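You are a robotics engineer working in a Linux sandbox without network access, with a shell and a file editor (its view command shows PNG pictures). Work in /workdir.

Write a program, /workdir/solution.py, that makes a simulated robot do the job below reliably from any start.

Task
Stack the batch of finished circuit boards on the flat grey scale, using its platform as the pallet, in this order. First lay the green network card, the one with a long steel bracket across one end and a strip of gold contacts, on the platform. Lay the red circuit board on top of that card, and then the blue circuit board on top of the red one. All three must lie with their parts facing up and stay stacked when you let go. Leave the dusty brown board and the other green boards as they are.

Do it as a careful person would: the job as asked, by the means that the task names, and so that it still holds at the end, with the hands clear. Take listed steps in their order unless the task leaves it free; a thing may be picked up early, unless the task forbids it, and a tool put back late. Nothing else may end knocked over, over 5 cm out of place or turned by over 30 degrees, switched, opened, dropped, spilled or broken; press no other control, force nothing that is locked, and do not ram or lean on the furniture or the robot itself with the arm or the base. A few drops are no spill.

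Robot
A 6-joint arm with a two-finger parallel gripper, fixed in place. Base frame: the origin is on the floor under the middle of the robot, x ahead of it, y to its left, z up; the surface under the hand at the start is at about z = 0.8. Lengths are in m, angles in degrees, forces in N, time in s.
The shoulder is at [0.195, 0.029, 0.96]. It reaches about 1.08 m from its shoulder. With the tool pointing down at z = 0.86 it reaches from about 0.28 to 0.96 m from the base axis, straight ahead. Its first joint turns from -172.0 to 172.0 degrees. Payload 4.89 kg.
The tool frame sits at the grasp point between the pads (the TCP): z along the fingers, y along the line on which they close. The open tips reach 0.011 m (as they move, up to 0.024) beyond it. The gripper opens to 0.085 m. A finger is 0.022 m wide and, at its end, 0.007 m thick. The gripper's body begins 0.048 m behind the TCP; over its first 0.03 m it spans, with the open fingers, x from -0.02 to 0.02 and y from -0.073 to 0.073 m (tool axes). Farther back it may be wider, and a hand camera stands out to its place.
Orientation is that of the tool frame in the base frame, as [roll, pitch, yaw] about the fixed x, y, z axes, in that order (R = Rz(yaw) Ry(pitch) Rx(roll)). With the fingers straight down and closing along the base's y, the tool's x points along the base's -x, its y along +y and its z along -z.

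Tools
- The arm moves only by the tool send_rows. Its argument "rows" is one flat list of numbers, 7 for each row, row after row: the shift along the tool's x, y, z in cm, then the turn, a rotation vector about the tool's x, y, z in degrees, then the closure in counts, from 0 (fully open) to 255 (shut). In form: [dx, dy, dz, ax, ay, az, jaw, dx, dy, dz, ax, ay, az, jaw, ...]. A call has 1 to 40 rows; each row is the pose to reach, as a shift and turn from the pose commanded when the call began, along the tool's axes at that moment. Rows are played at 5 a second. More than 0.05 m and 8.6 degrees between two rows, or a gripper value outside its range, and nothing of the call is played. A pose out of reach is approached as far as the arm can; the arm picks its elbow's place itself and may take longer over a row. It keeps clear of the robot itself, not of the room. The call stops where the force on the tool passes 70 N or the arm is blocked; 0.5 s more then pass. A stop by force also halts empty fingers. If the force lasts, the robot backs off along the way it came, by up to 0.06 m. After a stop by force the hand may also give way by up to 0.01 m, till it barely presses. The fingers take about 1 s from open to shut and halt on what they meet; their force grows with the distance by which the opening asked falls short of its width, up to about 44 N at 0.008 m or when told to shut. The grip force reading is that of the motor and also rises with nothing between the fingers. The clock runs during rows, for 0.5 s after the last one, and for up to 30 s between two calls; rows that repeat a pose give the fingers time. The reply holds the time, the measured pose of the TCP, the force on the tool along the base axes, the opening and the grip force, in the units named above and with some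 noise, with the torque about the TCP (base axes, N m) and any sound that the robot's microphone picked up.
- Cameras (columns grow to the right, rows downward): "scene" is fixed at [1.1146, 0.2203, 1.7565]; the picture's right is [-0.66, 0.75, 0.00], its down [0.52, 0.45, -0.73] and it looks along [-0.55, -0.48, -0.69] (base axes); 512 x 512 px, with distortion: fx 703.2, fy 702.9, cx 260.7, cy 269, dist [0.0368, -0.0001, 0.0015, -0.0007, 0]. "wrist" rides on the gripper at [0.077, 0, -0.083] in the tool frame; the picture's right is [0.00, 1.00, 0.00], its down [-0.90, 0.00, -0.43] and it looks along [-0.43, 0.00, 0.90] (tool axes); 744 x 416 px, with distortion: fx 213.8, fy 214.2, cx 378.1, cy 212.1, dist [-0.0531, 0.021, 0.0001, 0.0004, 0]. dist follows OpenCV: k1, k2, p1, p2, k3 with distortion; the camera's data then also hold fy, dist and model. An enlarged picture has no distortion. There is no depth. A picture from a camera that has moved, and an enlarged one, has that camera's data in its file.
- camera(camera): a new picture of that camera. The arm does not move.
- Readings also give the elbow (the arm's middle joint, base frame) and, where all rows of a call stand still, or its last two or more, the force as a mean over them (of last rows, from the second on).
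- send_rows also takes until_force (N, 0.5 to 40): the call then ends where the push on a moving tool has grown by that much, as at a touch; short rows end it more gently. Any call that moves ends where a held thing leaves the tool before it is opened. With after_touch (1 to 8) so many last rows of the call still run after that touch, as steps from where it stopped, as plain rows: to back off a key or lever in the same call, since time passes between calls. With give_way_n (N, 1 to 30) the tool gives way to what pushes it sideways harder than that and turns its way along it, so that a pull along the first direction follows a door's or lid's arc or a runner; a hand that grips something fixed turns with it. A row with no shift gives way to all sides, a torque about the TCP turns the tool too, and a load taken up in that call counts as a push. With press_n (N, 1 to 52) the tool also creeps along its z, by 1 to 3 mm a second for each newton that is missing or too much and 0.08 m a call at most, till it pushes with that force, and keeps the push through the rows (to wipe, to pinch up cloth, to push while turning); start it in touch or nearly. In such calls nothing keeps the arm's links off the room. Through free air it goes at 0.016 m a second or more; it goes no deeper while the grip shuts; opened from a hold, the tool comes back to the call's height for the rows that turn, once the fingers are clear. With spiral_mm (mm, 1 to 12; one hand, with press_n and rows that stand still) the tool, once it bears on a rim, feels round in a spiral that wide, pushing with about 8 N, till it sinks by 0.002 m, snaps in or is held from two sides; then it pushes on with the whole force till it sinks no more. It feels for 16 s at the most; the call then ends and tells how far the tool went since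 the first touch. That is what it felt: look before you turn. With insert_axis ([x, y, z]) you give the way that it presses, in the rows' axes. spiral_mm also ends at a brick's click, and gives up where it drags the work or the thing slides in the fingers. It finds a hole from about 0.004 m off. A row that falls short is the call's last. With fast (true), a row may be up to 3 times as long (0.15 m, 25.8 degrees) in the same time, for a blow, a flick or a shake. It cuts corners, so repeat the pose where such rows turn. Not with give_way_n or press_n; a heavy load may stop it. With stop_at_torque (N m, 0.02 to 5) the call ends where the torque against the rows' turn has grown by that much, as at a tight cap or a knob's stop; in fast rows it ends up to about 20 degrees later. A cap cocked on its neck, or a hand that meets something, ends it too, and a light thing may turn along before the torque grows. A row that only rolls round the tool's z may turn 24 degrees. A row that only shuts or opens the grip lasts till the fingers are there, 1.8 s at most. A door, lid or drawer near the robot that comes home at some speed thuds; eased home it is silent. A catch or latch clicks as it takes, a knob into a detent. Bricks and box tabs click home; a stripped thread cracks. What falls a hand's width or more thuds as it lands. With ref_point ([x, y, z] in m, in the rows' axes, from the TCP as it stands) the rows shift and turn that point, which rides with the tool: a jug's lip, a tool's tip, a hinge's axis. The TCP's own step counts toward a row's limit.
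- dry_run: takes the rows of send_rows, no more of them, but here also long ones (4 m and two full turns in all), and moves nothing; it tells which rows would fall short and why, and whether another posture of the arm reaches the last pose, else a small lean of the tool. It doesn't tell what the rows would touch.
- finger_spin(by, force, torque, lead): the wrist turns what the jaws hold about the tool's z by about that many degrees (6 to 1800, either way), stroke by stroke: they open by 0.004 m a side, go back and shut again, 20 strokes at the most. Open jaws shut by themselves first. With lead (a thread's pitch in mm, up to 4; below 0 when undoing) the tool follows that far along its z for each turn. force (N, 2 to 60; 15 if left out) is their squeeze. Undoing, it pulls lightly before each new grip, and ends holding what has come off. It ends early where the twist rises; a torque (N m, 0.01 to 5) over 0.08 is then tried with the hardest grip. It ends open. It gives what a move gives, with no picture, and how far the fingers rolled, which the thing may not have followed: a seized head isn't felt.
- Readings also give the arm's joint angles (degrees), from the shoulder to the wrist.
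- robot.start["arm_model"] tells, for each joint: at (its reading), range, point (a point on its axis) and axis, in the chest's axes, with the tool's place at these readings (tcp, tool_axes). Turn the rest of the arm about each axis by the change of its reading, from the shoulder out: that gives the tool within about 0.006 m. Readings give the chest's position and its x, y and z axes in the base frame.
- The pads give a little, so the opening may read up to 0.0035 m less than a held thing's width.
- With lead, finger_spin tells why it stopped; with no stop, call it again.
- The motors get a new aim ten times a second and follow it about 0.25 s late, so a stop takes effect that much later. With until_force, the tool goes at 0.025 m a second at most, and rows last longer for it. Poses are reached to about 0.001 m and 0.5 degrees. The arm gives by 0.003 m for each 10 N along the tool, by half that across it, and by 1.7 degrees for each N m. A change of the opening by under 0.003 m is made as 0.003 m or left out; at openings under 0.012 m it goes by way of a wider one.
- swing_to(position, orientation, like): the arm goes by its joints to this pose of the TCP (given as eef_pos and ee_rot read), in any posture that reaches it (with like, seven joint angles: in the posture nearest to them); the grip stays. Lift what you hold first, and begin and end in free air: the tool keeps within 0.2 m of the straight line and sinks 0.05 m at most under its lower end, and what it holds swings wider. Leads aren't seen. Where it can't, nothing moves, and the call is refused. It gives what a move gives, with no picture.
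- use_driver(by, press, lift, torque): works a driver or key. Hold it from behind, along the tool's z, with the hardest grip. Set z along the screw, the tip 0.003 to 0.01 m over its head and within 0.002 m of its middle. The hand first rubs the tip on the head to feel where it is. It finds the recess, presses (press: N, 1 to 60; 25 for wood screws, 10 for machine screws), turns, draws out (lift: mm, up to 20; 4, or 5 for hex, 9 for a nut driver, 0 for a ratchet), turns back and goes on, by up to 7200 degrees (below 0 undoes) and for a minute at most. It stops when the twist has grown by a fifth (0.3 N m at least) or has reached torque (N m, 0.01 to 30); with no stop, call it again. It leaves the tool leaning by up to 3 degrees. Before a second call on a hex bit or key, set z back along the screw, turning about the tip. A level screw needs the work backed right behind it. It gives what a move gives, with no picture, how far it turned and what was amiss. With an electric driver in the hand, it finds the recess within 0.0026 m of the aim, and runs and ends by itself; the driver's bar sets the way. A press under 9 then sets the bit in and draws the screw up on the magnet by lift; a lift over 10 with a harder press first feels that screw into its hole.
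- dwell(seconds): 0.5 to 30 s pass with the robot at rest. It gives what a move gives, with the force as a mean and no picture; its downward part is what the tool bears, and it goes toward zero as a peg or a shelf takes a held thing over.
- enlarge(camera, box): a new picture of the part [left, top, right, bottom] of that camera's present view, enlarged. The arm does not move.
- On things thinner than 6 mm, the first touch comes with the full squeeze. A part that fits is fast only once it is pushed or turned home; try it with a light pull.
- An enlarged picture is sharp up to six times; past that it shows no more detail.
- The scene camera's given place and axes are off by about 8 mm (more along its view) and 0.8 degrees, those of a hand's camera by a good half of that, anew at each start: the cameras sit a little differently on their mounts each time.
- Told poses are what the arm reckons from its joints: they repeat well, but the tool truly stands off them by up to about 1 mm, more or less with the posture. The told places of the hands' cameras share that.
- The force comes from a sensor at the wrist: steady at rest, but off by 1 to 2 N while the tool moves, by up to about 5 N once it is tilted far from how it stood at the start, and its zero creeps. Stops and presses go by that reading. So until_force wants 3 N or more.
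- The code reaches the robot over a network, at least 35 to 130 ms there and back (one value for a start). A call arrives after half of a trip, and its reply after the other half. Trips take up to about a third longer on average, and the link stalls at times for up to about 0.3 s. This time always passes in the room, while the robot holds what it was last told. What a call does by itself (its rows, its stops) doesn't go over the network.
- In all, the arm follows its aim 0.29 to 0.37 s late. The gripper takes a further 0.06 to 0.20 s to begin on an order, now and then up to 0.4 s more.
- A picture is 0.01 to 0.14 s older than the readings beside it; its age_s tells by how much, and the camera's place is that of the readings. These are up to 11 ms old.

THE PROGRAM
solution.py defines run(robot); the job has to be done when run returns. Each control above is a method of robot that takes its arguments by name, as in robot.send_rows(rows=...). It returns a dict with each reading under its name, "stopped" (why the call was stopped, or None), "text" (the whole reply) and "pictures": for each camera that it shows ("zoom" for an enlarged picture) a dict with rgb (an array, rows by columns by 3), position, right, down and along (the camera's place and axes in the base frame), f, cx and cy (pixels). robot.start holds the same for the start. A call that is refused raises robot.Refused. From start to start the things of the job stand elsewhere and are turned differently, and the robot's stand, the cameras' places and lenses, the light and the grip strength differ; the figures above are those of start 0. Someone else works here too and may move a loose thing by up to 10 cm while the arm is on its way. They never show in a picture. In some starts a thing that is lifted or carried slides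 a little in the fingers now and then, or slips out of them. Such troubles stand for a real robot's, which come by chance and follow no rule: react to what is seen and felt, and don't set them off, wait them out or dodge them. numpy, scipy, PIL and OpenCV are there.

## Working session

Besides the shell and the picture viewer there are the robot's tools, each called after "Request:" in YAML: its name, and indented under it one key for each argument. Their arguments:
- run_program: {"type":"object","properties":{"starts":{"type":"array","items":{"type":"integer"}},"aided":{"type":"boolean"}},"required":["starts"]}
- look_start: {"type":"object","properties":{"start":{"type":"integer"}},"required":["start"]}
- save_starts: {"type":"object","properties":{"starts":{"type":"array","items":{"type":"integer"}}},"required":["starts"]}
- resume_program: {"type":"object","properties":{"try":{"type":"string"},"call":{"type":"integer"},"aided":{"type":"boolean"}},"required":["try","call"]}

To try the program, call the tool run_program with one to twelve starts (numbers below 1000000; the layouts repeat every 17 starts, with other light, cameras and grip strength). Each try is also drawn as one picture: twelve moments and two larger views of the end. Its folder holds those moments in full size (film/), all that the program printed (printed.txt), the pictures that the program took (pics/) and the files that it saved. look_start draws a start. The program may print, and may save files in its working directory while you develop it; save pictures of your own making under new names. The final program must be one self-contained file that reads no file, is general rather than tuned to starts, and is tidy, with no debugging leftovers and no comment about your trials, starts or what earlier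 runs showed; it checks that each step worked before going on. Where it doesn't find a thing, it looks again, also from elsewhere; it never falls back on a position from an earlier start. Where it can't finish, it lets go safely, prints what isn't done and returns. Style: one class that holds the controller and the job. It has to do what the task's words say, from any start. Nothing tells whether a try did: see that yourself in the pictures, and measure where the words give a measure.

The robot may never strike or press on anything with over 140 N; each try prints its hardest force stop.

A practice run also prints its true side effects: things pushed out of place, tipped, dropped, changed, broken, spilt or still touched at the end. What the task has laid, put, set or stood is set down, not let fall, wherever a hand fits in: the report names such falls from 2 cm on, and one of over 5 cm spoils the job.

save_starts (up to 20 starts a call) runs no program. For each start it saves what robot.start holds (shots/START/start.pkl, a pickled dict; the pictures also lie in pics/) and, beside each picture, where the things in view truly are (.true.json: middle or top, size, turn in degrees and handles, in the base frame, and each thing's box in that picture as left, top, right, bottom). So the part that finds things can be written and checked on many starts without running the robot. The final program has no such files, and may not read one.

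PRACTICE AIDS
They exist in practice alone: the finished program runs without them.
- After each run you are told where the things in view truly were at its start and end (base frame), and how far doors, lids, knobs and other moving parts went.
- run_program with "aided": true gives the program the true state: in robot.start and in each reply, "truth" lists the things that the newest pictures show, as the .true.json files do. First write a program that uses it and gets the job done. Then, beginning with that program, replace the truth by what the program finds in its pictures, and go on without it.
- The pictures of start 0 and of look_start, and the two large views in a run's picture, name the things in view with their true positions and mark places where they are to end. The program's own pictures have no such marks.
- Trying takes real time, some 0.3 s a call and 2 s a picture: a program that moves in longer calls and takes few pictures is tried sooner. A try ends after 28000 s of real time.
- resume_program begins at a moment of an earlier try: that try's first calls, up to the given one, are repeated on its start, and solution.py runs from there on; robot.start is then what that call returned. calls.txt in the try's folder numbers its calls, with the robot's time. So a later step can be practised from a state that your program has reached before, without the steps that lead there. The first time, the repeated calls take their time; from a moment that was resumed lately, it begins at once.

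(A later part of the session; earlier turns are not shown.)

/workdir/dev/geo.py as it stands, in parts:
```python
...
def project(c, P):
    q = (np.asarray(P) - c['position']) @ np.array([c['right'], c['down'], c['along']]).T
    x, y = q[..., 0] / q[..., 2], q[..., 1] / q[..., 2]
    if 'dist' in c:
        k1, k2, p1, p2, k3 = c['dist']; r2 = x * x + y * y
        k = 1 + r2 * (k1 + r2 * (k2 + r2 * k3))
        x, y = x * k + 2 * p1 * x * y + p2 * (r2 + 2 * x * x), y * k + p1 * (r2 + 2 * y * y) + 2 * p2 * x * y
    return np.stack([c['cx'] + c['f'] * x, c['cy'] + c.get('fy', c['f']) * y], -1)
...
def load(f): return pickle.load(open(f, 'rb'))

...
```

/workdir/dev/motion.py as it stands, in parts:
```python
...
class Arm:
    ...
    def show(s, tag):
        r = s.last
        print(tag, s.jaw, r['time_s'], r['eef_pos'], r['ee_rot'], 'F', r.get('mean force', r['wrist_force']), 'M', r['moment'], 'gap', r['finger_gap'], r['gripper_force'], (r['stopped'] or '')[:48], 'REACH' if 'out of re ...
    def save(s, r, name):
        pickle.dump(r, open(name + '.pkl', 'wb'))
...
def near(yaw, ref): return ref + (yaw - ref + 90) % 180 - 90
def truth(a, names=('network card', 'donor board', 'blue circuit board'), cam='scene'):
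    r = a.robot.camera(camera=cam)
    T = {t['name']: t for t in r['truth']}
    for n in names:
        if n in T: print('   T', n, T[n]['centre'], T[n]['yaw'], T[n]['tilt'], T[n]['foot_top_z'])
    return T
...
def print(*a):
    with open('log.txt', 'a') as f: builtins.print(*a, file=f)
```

View /tmp/v/a.png

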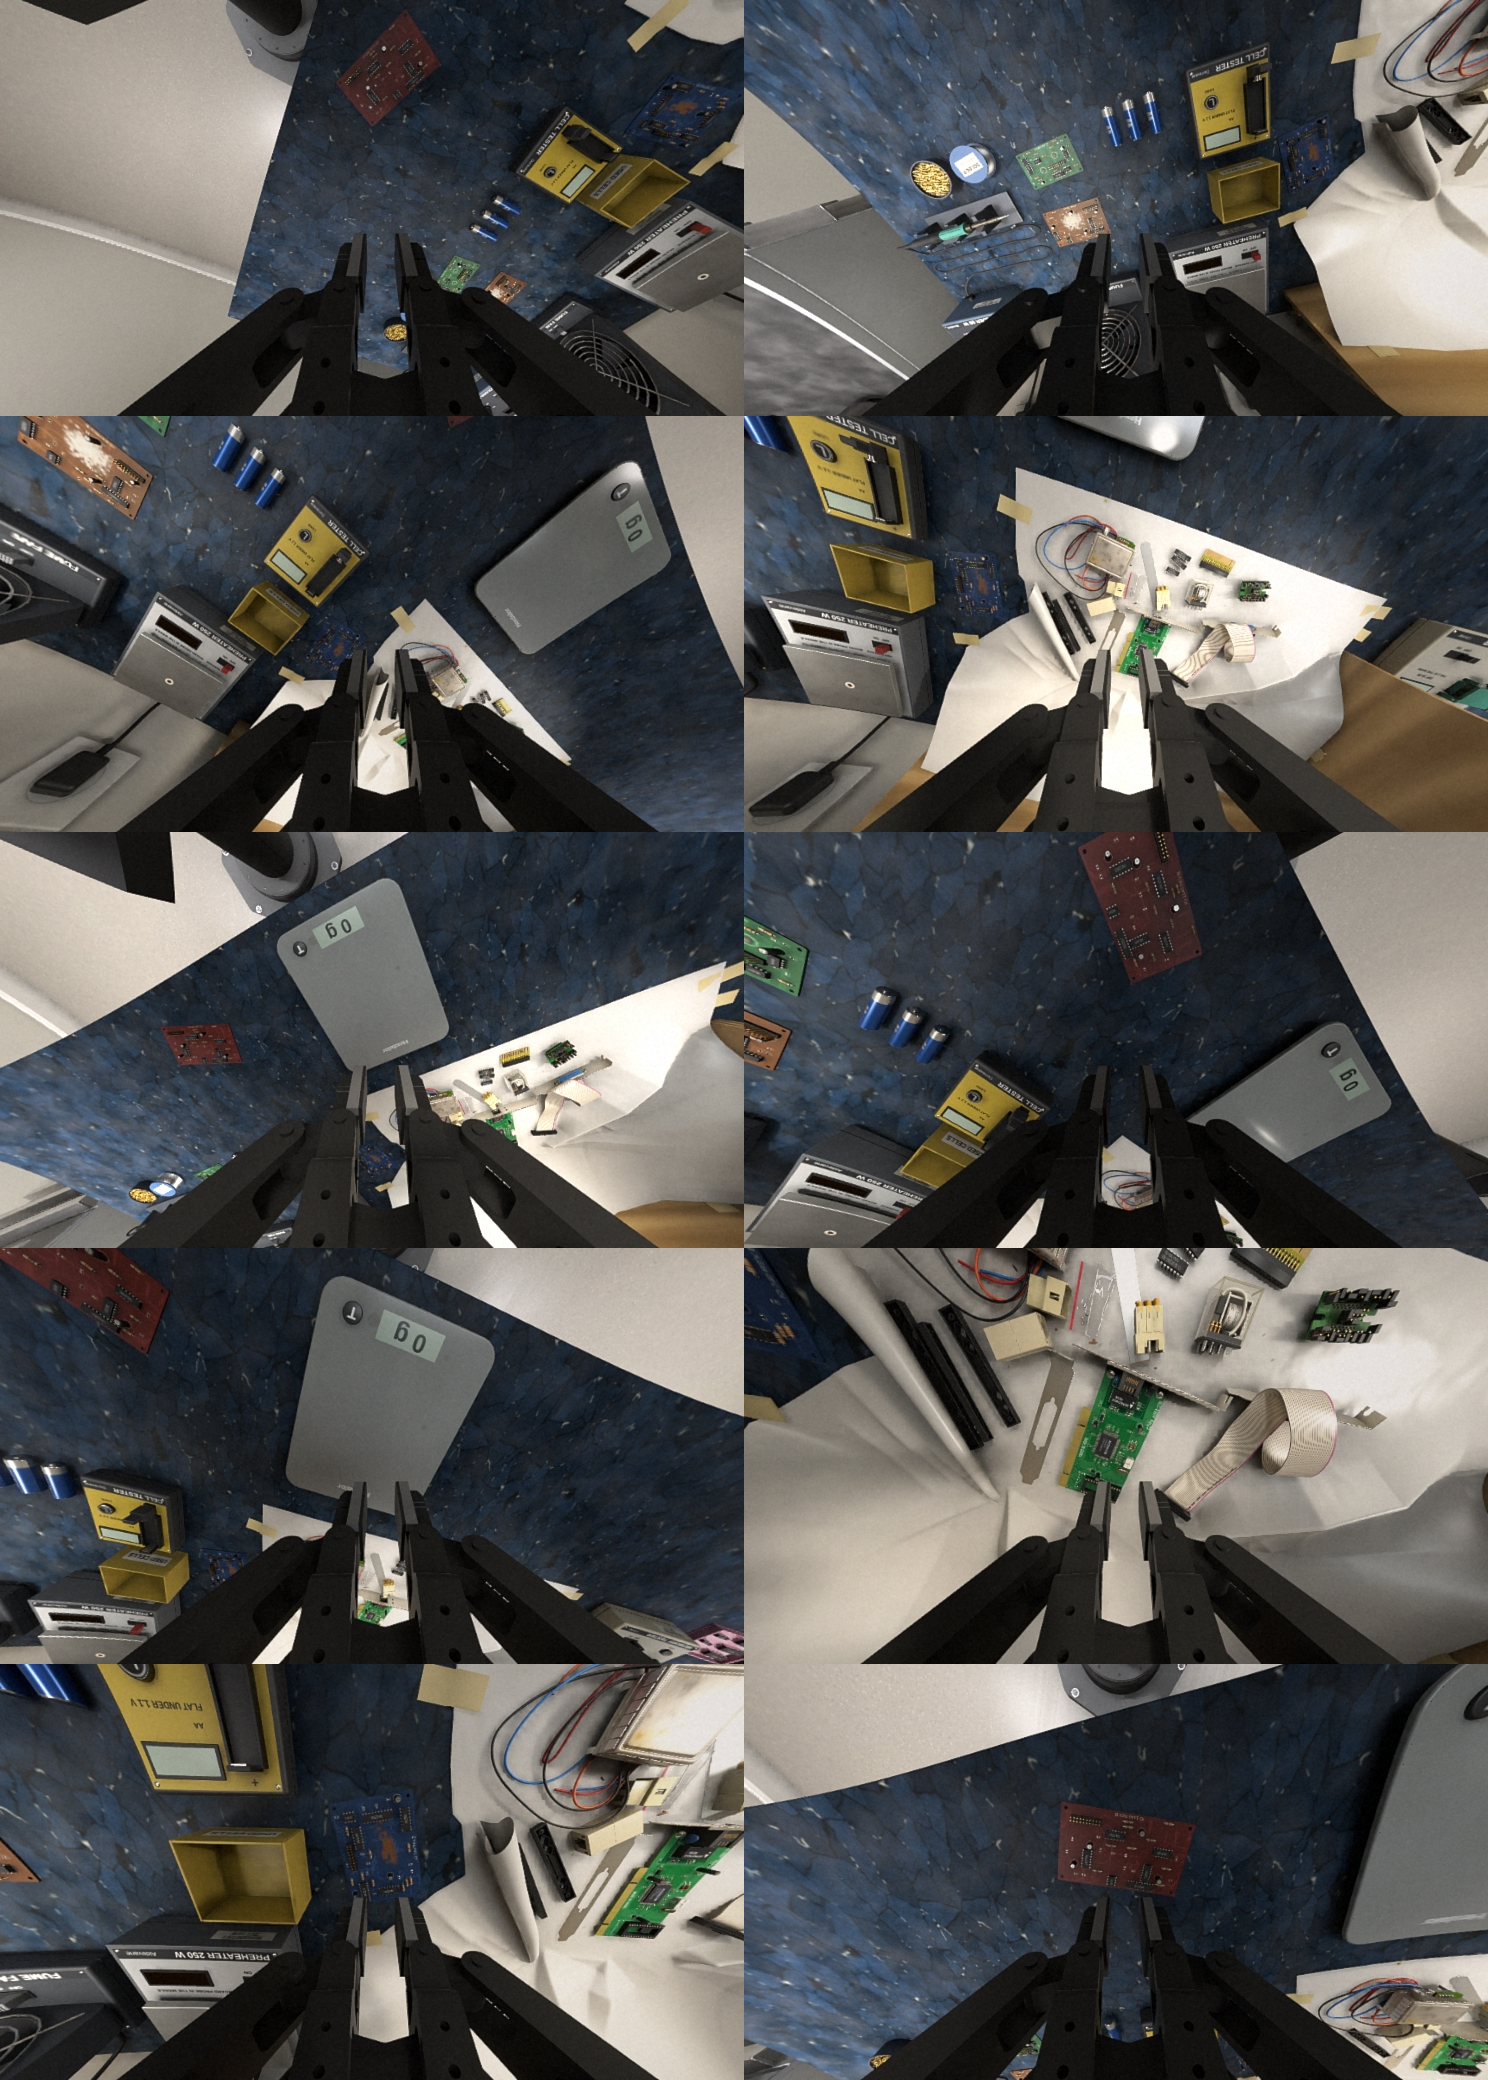

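```bash
cd /workdir; cat > dev/vision.py <<'EOF'
"""Stack the network card, the red board and the blue board on the scale.

Lengths are in mm and angles in degrees; a pose is a 4 x 4 matrix.  The frame of a board lies
in its top face, z up.  Things are found by fitting drawings of them to the pictures.
"""
import cv2
import numpy as np
from scipy.optimize import least_squares
from scipy.spatial.transform import Rotation

BENCH = 800.0

# ---------------------------------------------------------------- drawings

BLACK, CHIP, PINS, SILVER = (22, 22, 24), (42, 42, 45), (105, 100, 100), (170, 170, 170)
TAN, GOLD, STEEL, IVORY = (130, 100, 60), (175, 145, 65), (150, 145, 130), (200, 195, 180)


def block(x, y, length, width, height, colour, side=None, foot=0.0):
    """A box as (outline, foot, height, top colour, side colour)."""
    corners = np.array([(-1, -1), (1, -1), (1, 1), (-1, 1)]) * (length / 2, width / 2)
    return corners + (x, y), foot, height, colour, side or colour


def disc(x, y, diameter, height, colour, side=None):
    angles = np.linspace(0, 2 * np.pi, 12, endpoint=False)
    rim = np.c_[np.cos(angles), np.sin(angles)] * diameter / 2
    return rim + (x, y), 0.0, height, colour, side or colour


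def chip(x, y, length, upright=False):
    sizes = [(length - 1, 8.6), (length, 6.4)]
    pins, body = [size[::-1] if upright else size for size in sizes]
    return [block(x, y, *pins, 2.0, PINS), block(x, y, *body, 3.7, CHIP, BLACK, foot=2.0)]


def capacitor(x, y, diameter, height):
    return [disc(x, y, diameter, height, SILVER, BLACK)]


def resistors(*places):
    return [block(x, y, 6, 2.2, 2.0, TAN) for x, y in places]


def plain_board(length, width, colour):
    holes = [disc(i * (length / 2 - 4), j * (width / 2 - 4), 3, 0, BLACK) for i in (-1, 1) for j in (-1, 1)]
    return [block(0, 0, length, width, 0, colour, foot=-1.6)] + holes


def rounded_slab(length, width, radius, depth, colour):
    angles = np.radians([90 * quarter + part for quarter in range(4) for part in range(0, 91, 15)])
    signs = np.repeat([(1, 1), (-1, 1), (-1, -1), (1, -1)], 7, axis=0)
    rim = signs * (length / 2 - radius, width / 2 - radius) + radius * np.c_[np.cos(angles), np.sin(angles)]
    return [(rim, -depth, 0.0, colour, BLACK)]


SCALE = dict(
    name='scale', foot=18.0, grain=2.0, patch=(-120, 120, -95, 95),
    solids=rounded_slab(220, 170, 20, 6, (120, 122, 122)) + [
        block(-89, 0, 28, 60, 0, (140, 165, 140)), disc(-87, -55, 18, 2, CHIP)])

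CARD = dict(
    name='network card', foot=4.3, grain=1.0, patch=(-54, 64, -42, 20),
    solids=[
        block(5, -7.85, 119, 50.3, 0, (35, 115, 50), foot=-1.6), block(24.9, -36.8, 79.2, 7.6, 0, GOLD, foot=-1.6),
        disc(-46, 12.5, 5.5, 2, STEEL), disc(-46, -28.3, 5.5, 2, STEEL), block(10.5, -12, 25, 20, 1.0, PINS),
        block(10.5, -12, 20, 14, 2.9, CHIP, foot=1.0), block(17, 11.5, 9.5, 8, 4.8, IVORY),
        block(27, 10, 5, 11, 5, STEEL), block(53.5, -1, 18, 36, 4.2, BLACK), block(53.5, -1, 7, 26, 4.2, (25, 75, 35), foot=4.2),
        block(-33, -12.5, 12, 19, 5.9, BLACK), block(-48, 4, 12, 5, 6, BLACK),
        disc(-16.5, 8.5, 4, 9.3, CHIP, BLACK), disc(-6.3, -26.7, 4, 9.3, CHIP, BLACK), disc(39.5, -8.7, 4, 9.3, CHIP, BLACK),
        block(-48, -13.5, 14, 15, 12.2, (60, 52, 42), BLACK), block(-56, 0, 2, 120, 14.1, STEEL, foot=-4.3)])

RED = dict(
    name='red board', foot=1.6, grain=1.0, patch=(-60, 60, -39, 39),
    solids=plain_board(112, 70, (100, 38, 40))
    + resistors((-39.2, 24.4), (-40.8, 7.7), (20, 19.8), (-6.4, -6.2), (11.6, -5.7), (-21.1, -16.1), (0, -23.9), (1, -28), (-32.8, -32))
    + chip(-20.4, 28, 24.8) + chip(-33.2, -6.6, 17.2) + chip(9.5, -15.3, 17.2)
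    + chip(-23.1, 14.6, 17.3, True) + chip(6.1, 26.8, 9.7, True) + chip(30.8, 9.2, 17.2, True)
    + [block(35, -24.1, 25.4, 5, 8, (48, 40, 26), BLACK)]
    + capacitor(29.6, -3.1, 5.6, 6.2) + capacitor(41.8, 15.8, 5.6, 7.9)
    + capacitor(-36, 18.8, 5.6, 7.9) + capacitor(-11.8, -21.5, 5.6, 8.2))

BLUE = dict(
    name='blue board', foot=1.6, grain=1.0, patch=(-52, 52, -38, 38),
    solids=plain_board(96, 68, (22, 50, 105)) + [block(4.5, -8.5, 28, 11, 0, (100, 70, 55))]
    + resistors((-22.7, 29.5), (-18.6, 19), (-26.5, 10.6), (1.3, 8.1), (24.1, 23.6), (-36.5, -16.7), (-31.4, -20.5), (-30.2, -24.4), (1.3, -25.6))
    + chip(-34.3, 19.3, 19.5) + chip(16.8, 15.7, 19.6) + chip(26.2, -25.4, 19.6)
    + chip(-36.2, -3.2, 19.6, True) + chip(34.9, 19.3, 9.7, True) + chip(31.9, -3.4, 24.8, True)
    + [block(1.3, 23.8, 25.4, 5, 7.9, (48, 40, 26), BLACK)]
    + capacitor(-22.2, -6.2, 4.5, 6.4) + capacitor(-35.8, 28.6, 4.5, 6.6) + capacitor(43.5, -20.8, 5.6, 8.5))

# The part of the wrist picture that the nearly shut fingers hide, in units of the focal length.
FINGERS = np.array([(-0.22, 0.07), (0.22, 0.07), (0.32, 0.23), (0.32, 0.36), (0.55, 0.35), (1.2, 1.05),
                    (-1.2, 1.05), (-0.55, 0.35), (-0.32, 0.36), (-0.32, 0.23)])

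# ---------------------------------------------------------------- geometry


def pose(position=(0, 0, 0), turn=(0, 0, 0)):
    """The pose at a position, turned by a rotation vector."""
    matrix = np.eye(4)
    matrix[:3, :3] = Rotation.from_rotvec(turn, degrees=True).as_matrix()
    matrix[:3, 3] = position
    return matrix


def level(x, y, z, yaw=0.0):
    return pose((x, y, z), (0, 0, yaw))


def inverse(matrix):
    return np.linalg.inv(matrix)


def carry(matrix, points):
    return np.asarray(points, float) @ matrix[:3, :3].T + matrix[:3, 3]


def turn_of(matrix):
    return Rotation.from_matrix(matrix[:3, :3]).as_rotvec(degrees=True)


def yaw_of(matrix):
    return np.degrees(np.arctan2(matrix[1, 0], matrix[0, 0]))


def tilt_of(matrix):
    return np.degrees(np.arccos(min(1.0, abs(matrix[2, 2]))))


def wrap(angle):
    return (angle + 180) % 360 - 180


def corners_of(thing):
    """All corners of a thing's solids, in its own frame."""
    return np.vstack([np.c_[rim, np.full(len(rim), z)] for rim, foot, top, *_ in thing['solids'] for z in (foot, top)])

# ---------------------------------------------------------------- pictures


def make_view(picture, on_wrist):
    """A picture with its camera's pose, its lens and a mask of the pixels that can be used."""
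    camera = pose(1000 * np.asarray(picture['position']))
    camera[:3, :3] = Rotation.from_matrix(np.c_[picture['right'], picture['down'], picture['along']]).as_matrix()
    view = dict(rgb=picture['rgb'], camera=camera, dist=picture.get('dist', (0,) * 5),
                focal=np.array([picture['f'], picture.get('fy', picture['f'])]),
                centre=np.array([picture['cx'], picture['cy']]))
    view['mask'] = np.zeros(view['rgb'].shape[:2], np.uint8)
    view['mask'][2:-2, 2:-2] = 1
    if on_wrist:
        cv2.fillPoly(view['mask'], [np.int32(FINGERS * view['focal'] + view['centre'])], 0)
    return view


def project(view, points):
    """The pixels at which points of the base frame show."""
    local = carry(inverse(view['camera']), points).astype(np.float32)
    depth = np.maximum(local[..., 2], 1e-3)
    x, y = np.clip(local[..., 0] / depth, -3, 3), np.clip(local[..., 1] / depth, -3, 3)
    k1, k2, p1, p2, k3 = view['dist']
    r2 = np.minimum(x * x + y * y, 2 * np.sum((view['centre'] / view['focal']) ** 2))
    radial = 1 + r2 * (k1 + r2 * (k2 + r2 * k3))
    bent = np.stack([x * radial + 2 * p1 * x * y + p2 * (r2 + 2 * x * x),
                     y * radial + 2 * p2 * x * y + p1 * (r2 + 2 * y * y)], -1)
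    return (bent * view['focal'] + view['centre']).astype(np.float32)


def lattice(bounds, step):
    """Points of the plane z = 0; x grows with the column and y with the row."""
    x, y = np.meshgrid(np.arange(bounds[0], bounds[1], step), np.arange(bounds[2], bounds[3], step))
    return np.dstack([x, y, 0 * x])


def sample(view, points):
    """The picture's colours at a lattice of points, and where they are to be trusted."""
    pixels = project(view, points)
    return (cv2.remap(view['rgb'], pixels, None, cv2.INTER_LINEAR).astype(np.float32),
            cv2.remap(view['mask'], pixels, None, cv2.INTER_NEAREST).astype(np.float32))


def hide(view, thing, where):
    """The view without the pixels that a thing covers."""
    mask = view['mask'].copy()
    outline = cv2.convexHull(np.int32(project(view, carry(where, corners_of(thing)))))
    cv2.fillConvexPoly(mask, outline, 0)
    cv2.polylines(mask, [outline], True, 0, 9)
    return dict(view, mask=mask)


def blur(image, sigma):
    return cv2.GaussianBlur(image, (0, 0), sigma, borderType=cv2.BORDER_CONSTANT)


def smooth(image, mask, sigma):
    """A blur that draws only on the masked pixels."""
    return blur(image * mask[..., None], sigma) / (blur(mask, sigma)[..., None] + 1e-6)


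def tone(rgb):
    """Logarithmic brightness, in which a shadow is a mere offset."""
    return np.log(rgb + 25.0)


def render(thing, eye, bounds, step):
    """The thing as seen from the eye, cast onto its top face: colours, and its cover as a fourth channel."""
    fine = 0.25 * thing['grain']
    factor = int(round(step / fine))
    rows, columns = lattice(bounds, step).shape[:2]
    origin = np.array([bounds[0], bounds[2]]) - (step - fine) / 2
    canvas = np.zeros((rows * factor, columns * factor, 4), np.uint8)
    for rim, foot, top, colour, side in thing['solids']:
        low, high = [np.int32(16 * (eye[:2] + (rim - eye[:2]) * eye[2] / (eye[2] - z) - origin) / fine) for z in (foot, top)]
        cv2.fillConvexPoly(canvas, cv2.convexHull(np.vstack([low, high])), (*side, 255), shift=4)
        cv2.fillConvexPoly(canvas, high, (*colour, 255), shift=4)
    return cv2.resize(canvas.astype(np.float32) / (1, 1, 1, 255), (columns, rows), interpolation=cv2.INTER_AREA).astype(np.float32)


def bounds_of(thing, margin):
    corners = corners_of(thing)
    low, high = corners.min(0) - margin, corners.max(0) + margin
    return low[0], high[0], low[1], high[1]


def compare(thing, view, where, sigma, ring):
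    """Match the drawing, recoloured by least squares, with the picture at one scale of detail.

    Returns the normal equations for a better pose, the share of the picture's pattern that the
    drawing explains, and the share of the thing that is in view.
    """
    step = max(0.5 * thing['grain'], sigma / 2)
    bounds = bounds_of(thing, 12 * thing['grain'])
    points = lattice(bounds, step)
    eye = carry(inverse(where), view['camera'][:3, 3])
    if eye[2] < 30:
        return np.zeros((6, 6)), np.zeros(6), 0.0, 0.0
    drawing = render(thing, eye, bounds, step)
    photo, visible = sample(view, carry(where, points))
    inside = np.uint8(drawing[..., 3] > 0.5)
    kernel = np.ones((2 * int(abs(ring) / step + 0.5) + 1,) * 2, np.uint8)
    mask = visible * (cv2.dilate(inside, kernel) if ring > 0 else cv2.erode(inside, kernel))
    seen = (visible * inside).sum() / inside.sum()
    used = mask > 0
    if used.sum() < 60:
        return np.zeros((6, 6)), np.zeros(6), 0.0, seen
    both = smooth(np.dstack([photo, drawing]), mask, sigma / step)
    both[..., :6] = tone(both[..., :6])
    both -= smooth(both, mask, (3 * sigma + 4 * thing['grain']) / step)
    shown, drawn = both[used][:, :3], both[used][:, 3:]
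    weight = np.ones(len(shown), np.float32)
    for _ in range(2):
        weighted = drawn.T * weight
        mix = np.linalg.solve(weighted @ drawn + 1e-5 * len(drawn) * np.eye(4), weighted @ shown)
        error = shown - drawn @ mix
        square = (error ** 2).sum(1)
        spread = 4 * np.median(square) + 1e-6
        weight = 1 / (1 + square / spread)
    score = 1 - square.sum() / ((shown ** 2).sum() + 1e-6)
    down, right = [slope[used] for slope in np.gradient(both[..., 3:] @ mix, step, axis=(0, 1))]
    x, y = points[used][:, :1], points[used][:, 1:2]
    up = (right * (x - eye[0]) + down * (y - eye[1])) / eye[2]
    turns = np.radians(1) * np.stack([up * y, -up * x, down * x - right * y], -1)
    jacobian = -np.concatenate([np.stack([right, down, up], -1), turns], -1)
    weighted = (jacobian * (weight / spread * (step / sigma) ** 2 / 4)[:, None, None]).reshape(-1, 6).T
    return weighted @ jacobian.reshape(-1, 6), weighted @ error.ravel(), score, seen


def refine(thing, views, where, sigmas=(4, 2, 1), slack=(10, 6)):
    """Fit a thing's pose to views, from coarse to fine; slack is how far its height and tilt may be off."""
    guess = where
    stiffness = np.diag(1 / np.array([50, 50, slack[0], slack[1], slack[1], 50.0]) ** 2)
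    for sigma in np.multiply(sigmas, thing['grain']):
        for _ in range(6):
            terms = [compare(thing, view, where, sigma, 1.5 * sigma) for view in views]
            off = inverse(where) @ guess
            change = np.linalg.solve(stiffness + sum(term[0] for term in terms),
                                     stiffness @ np.r_[off[:3, 3], turn_of(off)] + sum(term[1] for term in terms))
            change /= max(1, np.abs(change).max() / (3 * sigma))
            where = where @ pose(change[:3], change[3:])
            if np.abs(change).max() < 0.1 * sigma:
                break
    return where


def judge(thing, view, where):
    """How well the thing's face matches at this pose, and how much of it is in view."""
    return compare(thing, view, where, 1.5 * thing['grain'], -1.5 * thing['grain'])[2:]


def candidates(thing, view, centre, radius, height, count=3):
    """The level poses round a place at which the thing's drawing best matches the picture."""
    step = 2.0 * thing['grain']

    def pattern(rgb, mask):
        return (tone(smooth(rgb, mask, 1.0)) - tone(smooth(rgb, mask, 8.0))) * mask[..., None] @ OPPONENT

    drawing = render(thing, np.array([0, 0, 1e4]), thing['patch'], step)
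    colours = drawing[..., :3] + (1 - drawing[..., 3:]) * np.float32(thing.get('ground', (35, 45, 62)))
    template = pattern(colours, np.ones(colours.shape[:2], np.float32))
    reach = radius + np.abs(thing['patch']).max()
    photo, visible = sample(view, lattice((-reach, reach, -reach, reach), step / 2) + (*centre[:2], height))
    size = (len(photo) // 2,) * 2
    visible = np.float32(cv2.resize(visible, size, interpolation=cv2.INTER_AREA) > 0.99)
    image = pattern(cv2.resize(photo, size, interpolation=cv2.INTER_AREA), visible)
    image += np.float32(np.random.default_rng(0).normal(0, 0.03, image.shape)) * (1 - visible[..., None])
    middle = (size[0] - 1) / 2
    peaks = []
    for yaw in range(0, 360, 6):
        turned = cv2.warpAffine(image, cv2.getRotationMatrix2D((middle, middle), yaw, 1), size, borderMode=cv2.BORDER_REFLECT)
        scores = cv2.matchTemplate(turned, template, cv2.TM_CCOEFF_NORMED)
        _, score, _, corner = cv2.minMaxLoc(scores)
        shift = (np.array(corner) - middle) * step - thing['patch'][::2]
        peaks.append((score, level(*centre[:2], height, yaw) @ pose((*shift, 0))))
    best = []
    for score, where in sorted(peaks, key=lambda peak: -peak[0]):
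        if all(np.linalg.norm(where[:2, 3] - other[:2, 3]) > 15 or abs(wrap(yaw_of(where) - yaw_of(other))) > 20 for _, other in best):
            best.append((score, where))
    return best[:count]


OPPONENT = np.float32([(0.33, 1.0, 0.5), (0.33, -1.0, 0.5), (0.33, 0.0, -1.0)])


def calibrate(views):
    """The error of the wrist camera's told pose, from marks on the bench that several views share.

    Returns the correction and the number of marks that agree with it.
    """
    sift = cv2.SIFT_create(3000, contrastThreshold=0.02)
    marks = []
    for view in views:
        step = (view['camera'][2, 3] - BENCH) / 280
        points = lattice((-280 * step, 280 * step) * 2, step) + (*view['camera'][:2, 3], BENCH)
        photo, visible = sample(view, points)
        grey = photo.mean(2)
        grey -= cv2.GaussianBlur(grey, (0, 0), 10)
        grey /= np.sqrt(cv2.GaussianBlur(grey * grey, (0, 0), 20)) + 2
        keys, codes = sift.detectAndCompute(np.uint8(np.clip(128 + 40 * grey, 0, 255)), cv2.erode(np.uint8(visible), np.ones((9, 9))))
        if len(keys) > 1:
            places = points[0, 0] + step * np.array([(key.pt[0] - 0.25, key.pt[1] - 0.25, 0) for key in keys])
            marks.append((view['camera'], places, codes))
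    pairs = []
    for index, (camera, places, codes) in enumerate(marks):
        for other, other_places, other_codes in marks[:index]:
            near = np.uint8(np.linalg.norm(places[:, None] - other_places, axis=2) < 30)
            matches = [two[0] for two in cv2.BFMatcher().knnMatch(codes, other_codes, 2, mask=near)
                       if len(two) == 2 and two[0].distance < 0.7 * two[1].distance]
            pairs.append(((camera, places[[match.queryIdx for match in matches]]),
                          (other, other_places[[match.trainIdx for match in matches]])))

    def on_bench(camera, places, correction):
        eye = (camera @ correction)[:3, 3]
        rays = carry(camera @ correction @ inverse(camera), places) - eye
        return eye[:2] + rays[:, :2] * (BENCH - eye[2]) / rays[:, 2:]

    def misfit(values):
        correction = pose(values[:3], values[3:])
        gaps = [(on_bench(*one, correction) - on_bench(*two, correction)).ravel() for one, two in pairs]
        return np.concatenate(gaps + [values / (50, 50, 50, 5, 5, 5)])

    values = np.zeros(6)
    for tolerance in (4, 1.5, 0.5):
        values = least_squares(misfit, values, loss='cauchy', f_scale=tolerance).x
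    return pose(values[:3], values[3:]), int(np.sum(np.linalg.norm(misfit(values).reshape(-1, 2), axis=1) < 1))
EOF
cat > dev/data.py <<'EOF'
import pickle, glob, json, sys, time
sys.path.insert(0,'/workdir/dev')
from vision import *
NAMES={'scale':'parts scale','network card':'network card','red board':'donor board','blue board':'blue circuit board'}
def true_pose(thing, t):
    yaw=t['yaw']+(90 if thing in (SCALE,CARD) else 0) if False else t['yaw']+(90 if thing['name'] in ('scale','network card') else 0)
    z={'scale':818,'network card':805.8}.get(thing['name'],801.6)
    return level(t['centre'][0]*1000,t['centre'][1]*1000,z,yaw)
def load_run(d):
    v=pickle.load(open(d+'/views.pkl','rb'))
    views=[make_view(x[1],True) for x in v]; T={}
    for x in v: T.update({t['name']:t for t in x[2]})
    return views,T,v
def err(W,Tr):
    o=inverse(Tr)@W; return np.round(np.r_[o[:3,3],turn_of(o)],1)
np.set_printoptions(suppress=True,linewidth=200)
EOF
cat > /tmp/t1.py <<'EOF'
from data import *
for d in sorted(glob.glob('runs/01[23]_start*')):
    views,T,raw=load_run(d); t=time.time()
    C,n=calibrate(views[:6]); print(d,err(C,np.eye(4)),n,round(time.time()-t,1)); 
    C2,n=calibrate(views); print('   all',err(C2,np.eye(4)),n)
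    np.save(d+'/C.npy',C)
    for v in views: v['camera']=v['camera']@C
    for k,th in enumerate((SCALE,CARD,BLUE,RED)):
        Tr=true_pose(th,T[NAMES[th['name']]]); t=time.time()
        W=refine(th,[views[6+k]],Tr@pose((4,-3,3),(0,0,4)))
        print('  ',th['name'],err(W,Tr),np.round(judge(th,views[6+k],W),2),round(time.time()-t,2))
EOF
PYTHONPATH=dev python /tmp/t1.py
```

```text
Traceback (most recent call last):
  File "/tmp/t1.py", line 1, in <module>
    from data import *
  File "/workdir/dev/data.py", line 3, in <module>
    from vision import *
  File "/workdir/dev/vision.py", line 6, in <module>
    import cv2
ModuleNotFoundError: No module named 'cv2'
```

```bash
cd /workdir; echo $PYTHONPATH; cat > dev/py <<'EOF'
#!/bin/bash
cd /workdir; PYTHONPATH=$PYTHONPATH:/workdir/dev exec python "$@"
EOF
chmod +x dev/py; dev/py /tmp/t1.py
```

```text
runs/012_start8 [-1.1  3.6  4.2  0.2  0.1  0.2] 608 5.8
   all [-1.3  3.5  4.2  0.2  0.1  0.2] 1158
   scale [-0.7  1.4 -1.6 -1.5  0.2  0. ] [0.42 0.84] 0.24
   network card [  7.3  -0.3 -17.5   0.   -7.3  -0.7] [0.2  0.84] 0.33
   blue board [ 0.1 -1.3  1.5 -1.6  0.2  0.3] [0.56 0.89] 0.25
   red board [-1.2 -0.2 -0.1 -0.   0.3  0.5] [0.48 0.99] 0.36
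runs/013_start11 [-2.9  1.4 -9.4  0.1 -0.2 -0.1] 819 5.1
   all [-2.8  1.1 -9.5  0.1 -0.3 -0.1] 1542
   scale [-0.2  2.1 -1.8 -1.4  0.2  0. ] [0.39 0.82] 0.2
   network card [  9.1   0.9 -14.2  -1.5 -19.9  -1.3] [0.19 0.78] 0.51
   blue board [-0.8 -0.8 -0.  -0.6  1.8 -0.3] [0.5  0.91] 0.22
   red board [-0.  -0.4  0.8  0.5  0.2  0.1] [0.42 0.84] 0.38
runs/013_start13 [-2.  -4.2 -1.5  0.  -0.3 -0.3] 1287 4.4
   all [-1.7 -4.5 -2.  -0.1 -0.3 -0.4] 2744
   scale [-1.   2.5 -2.1 -1.4  0.1 -0. ] [0.39 0.8 ] 0.17
   network card [  9.   -1.5 -19.5  -1.7  -7.1  -1.1] [0.19 0.75] 0.43
   blue board [ 0.7 -0.4  2.  -0.9 -0.8 -0.5] [0.49 0.93] 0.31
   red board [ 0.5 -0.6  0.2  0.4  2.5 -0.4] [0.38 0.75] 0.29
runs/013_start15 [-6.  -0.6  8.3 -0.2  0.2 -0.3] 1087 3.5
   all [-6.1 -0.5  8.3 -0.2  0.3 -0.3] 2183
   scale [-1.4 -0.4 -1.3 -1.4  0.2 -0. ] [0.41 0.83] 0.23
   network card [  6.8  -1.4 -17.8   0.4  -8.   -0.9] [0.18 0.82] 0.37
   blue board [-0.1  1.1  0.4 -1.2  0.3 -0.4] [0.51 0.93] 0.25
   red board [ 0.9 -0.3 -0.2  0.9  0.8 -0.4] [0.4 0.9] 0.25
```

```bash
cd /workdir; cat >> dev/data.py <<'EOF'
def pair(th,view,W,step=0.25,m=8,gain=1.0):
    b=bounds_of(th,m); step*=th['grain']
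    eye=carry(inverse(W),view['camera'][:3,3])
    d=render(th,eye,b,step); p,vis=sample(view,carry(W,lattice(b,step)))
    p=np.clip(p*gain,0,255)*(0.5+0.5*vis[...,None])
    return np.uint8(p[::-1]),np.uint8(d[::-1,:,:3]+(1-d[::-1,:,3:])*90)
def show(rows,name='/tmp/v/a.png'):
    def pad(a,h,w): 
        o=np.zeros((h,w,3),np.uint8); o[:a.shape[0],:a.shape[1]]=a; return o
    R=[np.hstack([pad(a,max(x.shape[0] for x in r),a.shape[1]) for a in r]) for r in rows]
    cv2.imwrite(name,np.vstack([pad(r,r.shape[0],max(x.shape[1] for x in R)) for r in R])[...,::-1])
def cal_run(d):
    views,T,raw=load_run(d); C=np.load(d+'/C.npy')
    for v in views: v['camera']=v['camera']@C
    return views,T
EOF
cat > /tmp/t2.py <<'EOF'
from data import *
rows=[]
A=cal_run('runs/012_start8'); B=cal_run('runs/013_start15')
for k,th in ((1,CARD),(2,BLUE),(3,RED)):
    r=[]
    for views,T in (A,B):
        Tr=true_pose(th,T[NAMES[th['name']]])
        W=Tr if k==1 else refine(th,[views[6+k]],Tr)
        p,d=pair(th,views[6+k],W,gain=1 if k==1 else 1.6); r.append(p)
    rows.append(r+[d])
show(rows)
EOF
dev/py /tmp/t2.py
```

```text
(no output)
```

View /tmp/v/a.png

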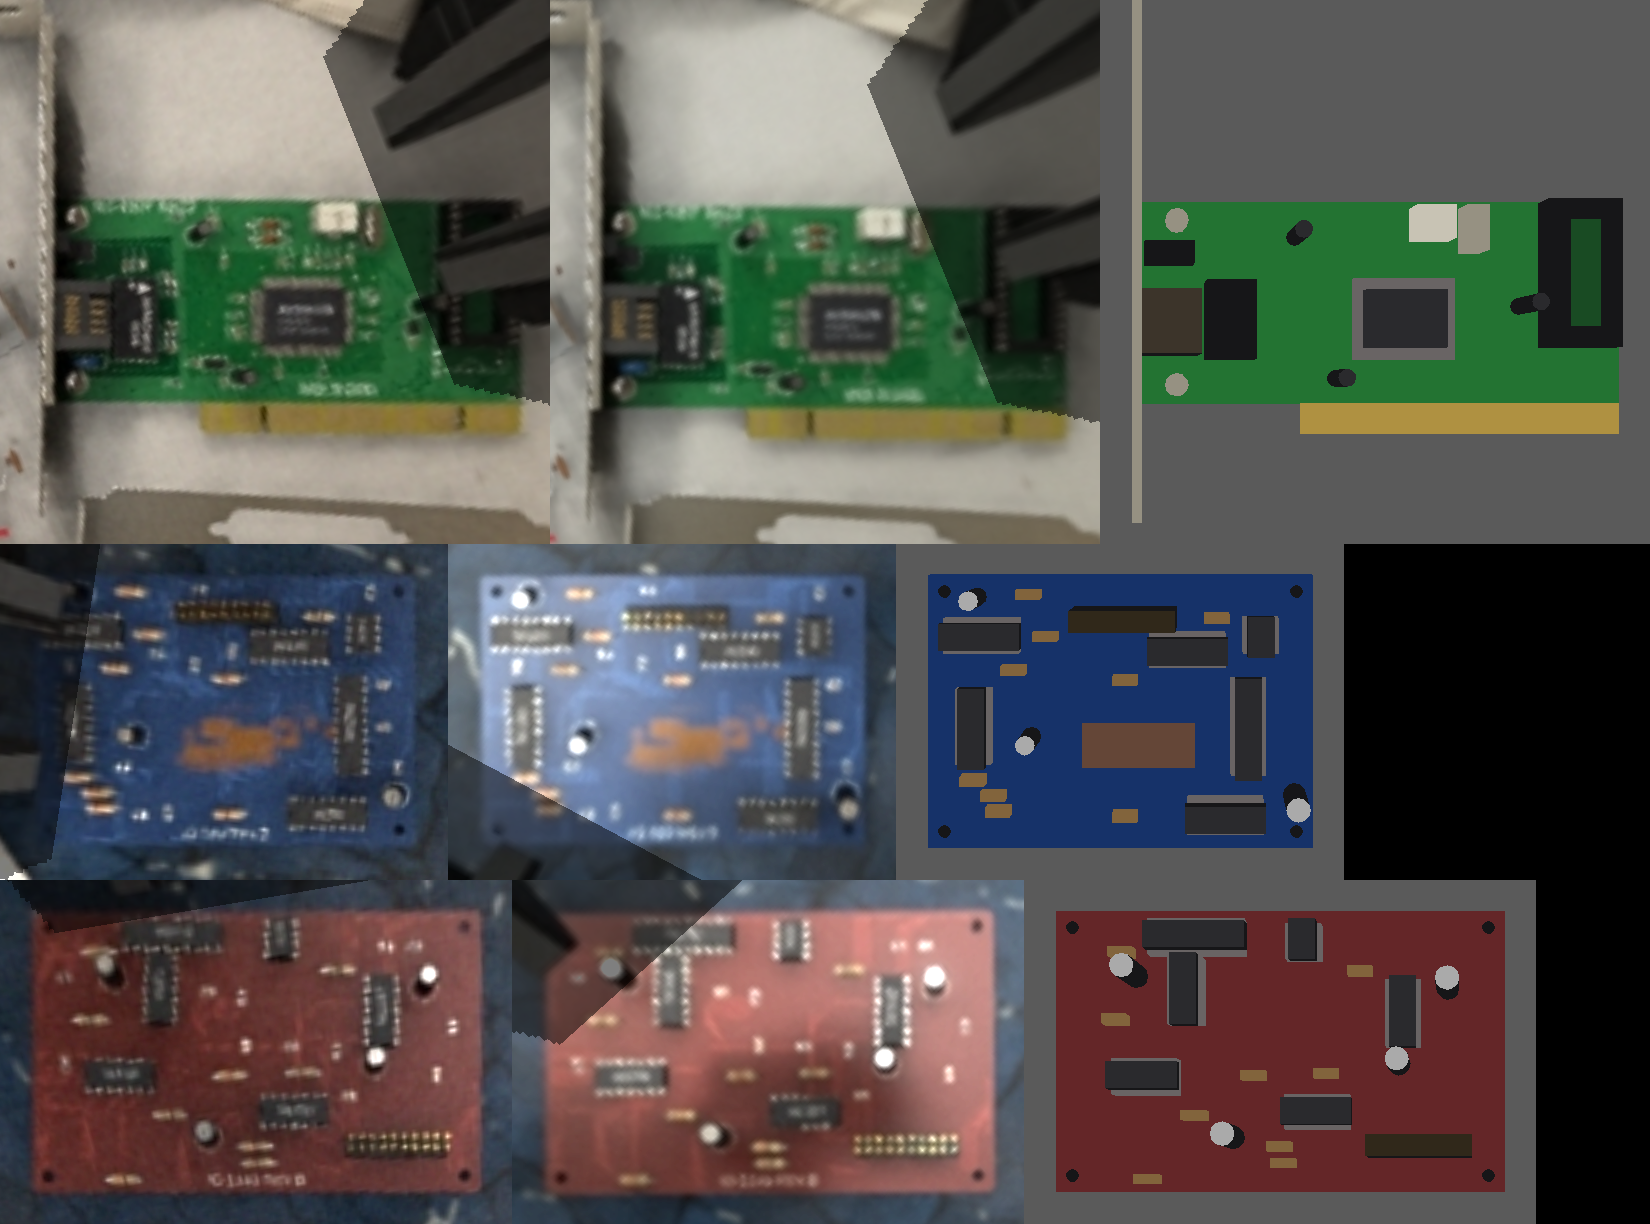

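```bash
cd /workdir; python - <<'EOF'
s=open('dev/vision.py').read()
s=s.replace("""    both = smooth(np.dstack([photo, drawing]), mask, sigma / step)
""","""    face, outside = used & (inside > 0), visible * (1 - inside)
    if ring > 0 and face.any():
        gain = drawing[face][:, :3].mean() / (photo[face].mean() + 1)
        backdrop = smooth(photo, outside * (1 - cv2.dilate(inside, np.ones((5, 5)))), 4 * thing['grain'] / step)
        drawing[..., :3] += (1 - drawing[..., 3:]) * gain * backdrop
    both = smooth(np.dstack([photo, drawing]), mask, sigma / step)
""")
s=s.replace("def refine(thing, views, where, sigmas=(4, 2, 1), slack=(10, 6)):","def refine(thing, views, where, sigmas=(4, 2, 1), slack=(10, 6), RING=1.5):").replace("sigma, 1.5 * sigma) for","sigma, RING * sigma if RING > 0 or thing is SCALE else RING) for")
s=s.replace("name='network card', foot=4.3,","name='network card', ground=(170, 165, 155), foot=4.3,")
open('dev/vision.py','w').write(s)
EOF
cat > /tmp/t1.py <<'EOF'
from data import *
for d in sorted(glob.glob('runs/01[23]_start*')):
    views,T=cal_run(d)
    for k,th in enumerate((SCALE,CARD,BLUE,RED)):
        Tr=true_pose(th,T[NAMES[th['name']]]); o=[]
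        for RING in (1.5,-1)[:2 if k else 1]:
            W=refine(th,[views[6+k]],Tr@pose((4,-3,3),(0,0,4)),RING=RING)
            o+=[err(W,Tr),np.round(judge(th,views[6+k],W)[0],2)]
        print('  ',th['name'][:4],*o)
EOF
dev/py /tmp/t1.py
cat > /tmp/t3.py <<'EOF'
from data import *
for d in sorted(glob.glob('runs/01[23]_start*')):
    views,T=cal_run(d)
    for k,th in enumerate((SCALE,CARD,BLUE,RED)):
        Tr=true_pose(th,T[NAMES[th['name']]]); o=[]; t=time.time()
        for v in views[:5]:
            c=candidates(th,v,v['camera'][:2,3],330,BENCH+th['foot'],2)
            s=''
            for sc,W in c:
                e=err(W,Tr); good=np.abs(e[:2]).max()<12 and abs(e[5])<10
                W=refine(th,[v],W,(3,1.5),(3,2)); j=judge(th,v,W)
                s+=('*' if good else ' ')+'%2d/%2d'%(sc*100,j[0]*100)
            o.append(s)
        print(th['name'][:4],' |'.join(o),round(time.time()-t))
EOF
dev/py /tmp/t3.py
```

```text
   scal [-0.8  1.2 -1.1 -1.3  0.2  0. ] 0.42
   netw [  7.4  -0.5 -16.3   1.3  -6.   -0.6] 0.19 [ 1.6  0.5 -1.5  1.   2.9 -0.6] 0.36
   blue [-0.  -1.3  1.3 -1.5  0.4  0.3] 0.56 [-0.  -1.3  1.4 -1.2  0.4  0.3] 0.56
   red  [-1.3 -0.3  0.1  0.4  0.5  0.5] 0.49 [-1.3 -0.5  0.7 -0.2  0.2  0.4] 0.49
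   scal [-0.3  1.9 -1.1 -1.   0.  -0. ] 0.39
   netw [  9.9   0.5 -17.5   0.7  -7.1  -0.9] 0.21 [1.1 0.8 2.8 3.6 6.2 0.4] 0.42
   blue [-0.5 -0.9  0.6 -1.4  1.3 -0.3] 0.5 [-0.3 -1.   1.2 -1.1  0.9 -0.4] 0.5
   red  [ 0.1 -0.5  0.9 -0.3 -0.2  0.1] 0.42 [ 0.1 -0.4  0.8  0.2 -0.1  0.1] 0.42
   scal [-1.1  2.3 -1.5 -1.1 -0.  -0. ] 0.39
   netw [  8.6  -1.6 -17.9   1.4  -3.9  -1. ] 0.17 [ 0.  -0.4  2.9  4.2  5.   0.4] 0.42
   blue [ 0.6 -0.6  2.3 -0.3  0.2 -0.1] 0.5 [ 0.7 -0.9  3.1  0.6 -1.4 -0.4] 0.49
   red  [ 0.9 -0.7  1.1  0.2  1.7 -0.5] 0.38 [ 0.7 -0.4  0.7  1.9  2.6 -0.5] 0.37
   scal [-1.4 -0.6 -0.7 -1.2  0.  -0.1] 0.4
   netw [  6.5  -1.5 -16.1   1.6  -6.5  -0.8] 0.18 [ 0.9 -0.8 -1.6  2.4  2.9 -0.3] 0.37
   blue [-0.   1.3  0.9 -1.4 -0.4 -0.3] 0.5 [ 0.3  1.7  1.7 -0.8  1.5 -0.9] 0.52
   red  [ 0.9 -0.5  0.2  0.8  0.7 -0.3] 0.4 [ 1.  -0.3  0.6  1.7  1.  -0.3] 0.4
scal  50/ 0 48/ 0 | 39/ 8 39/16 | 82/ 0*81/22 | 44/ 3 44/ 0 |*82/35 78/ 1 4
netw  45/63 42/47 | 39/56 38/68 | 41/79 37/85 | 40/84 39/77 | 43/76 42/73 12
blue  27/ 7 26/ 7 |*57/40 36/40 |*38/43 32/ 7 |*57/59 31/59 | 28/ 4 24/ 5 10
red  *79/58 47/ 0 | 35/ 8 34/ 1 | 32/ 2 29/ 2 | 28/ 6 26/ 1 |*67/45 42/ 0 12
scal  52/ 0 50/ 0 | 35/ 0 35/ 0 |*85/47 82/ 1 | 57/ 3 49/ 0 |*78/34 71/ 0 4
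netw  45/65 43/47 | 44/46 41/62 | 40/76 40/74 | 41/79 40/79 | 43/77 43/67 13
blue  40/ 9 32/ 5 |*74/51 42/51 |*59/42 34/22 | 26/10 22/10 | 28/ 2 25/ 0 11
red  *43/52 33/ 9 |*63/52 33/ 0 | 32/ 1 29/ 4 | 31/ 0 24/ 0 | 24/ 2 22/ 1 13
scal  51/ 0 47/ 0 | 40/ 9 40/ 3 |*78/13 77/ 0 | 45/ 0 42/ 5 |*79/39 72/ 0 4
netw  45/58 40/76 | 41/79 39/60 | 41/75 40/73 | 41/86*41/48 | 43/64 42/77 12
blue *51/41 40/ 7 |*62/56 35/56 |*58/41 34/34 | 25/11 22/ 8 | 25/ 9 23/ 3 9
red  *74/65 41/ 0 | 30/ 1 30/ 1 | 32/ 2 31/ 1 | 27/ 0 24/ 4 | 34/44 26/ 1 11
scal  51/ 0 49/ 0 | 39/25 38/ 6 |*81/25 81/ 0 | 44/ 1 43/ 0 |*83/35 76/ 2 3
netw  45/64 43/44 | 39/59 38/69 | 40/79 39/ 0 | 41/85 40/77 | 43/77 42/76 12
blue *66/47 40/47 |*76/57 40/ 8 |*62/46 33/46 | 30/ 5 29/10 | 28/ 2 25/ 6 10
red  *57/41 38/ 7 | 36/11 35/ 6 | 33/ 2 29/ 3 | 29/ 3 25/ 3 | 23/ 2 21/ 4 11
```

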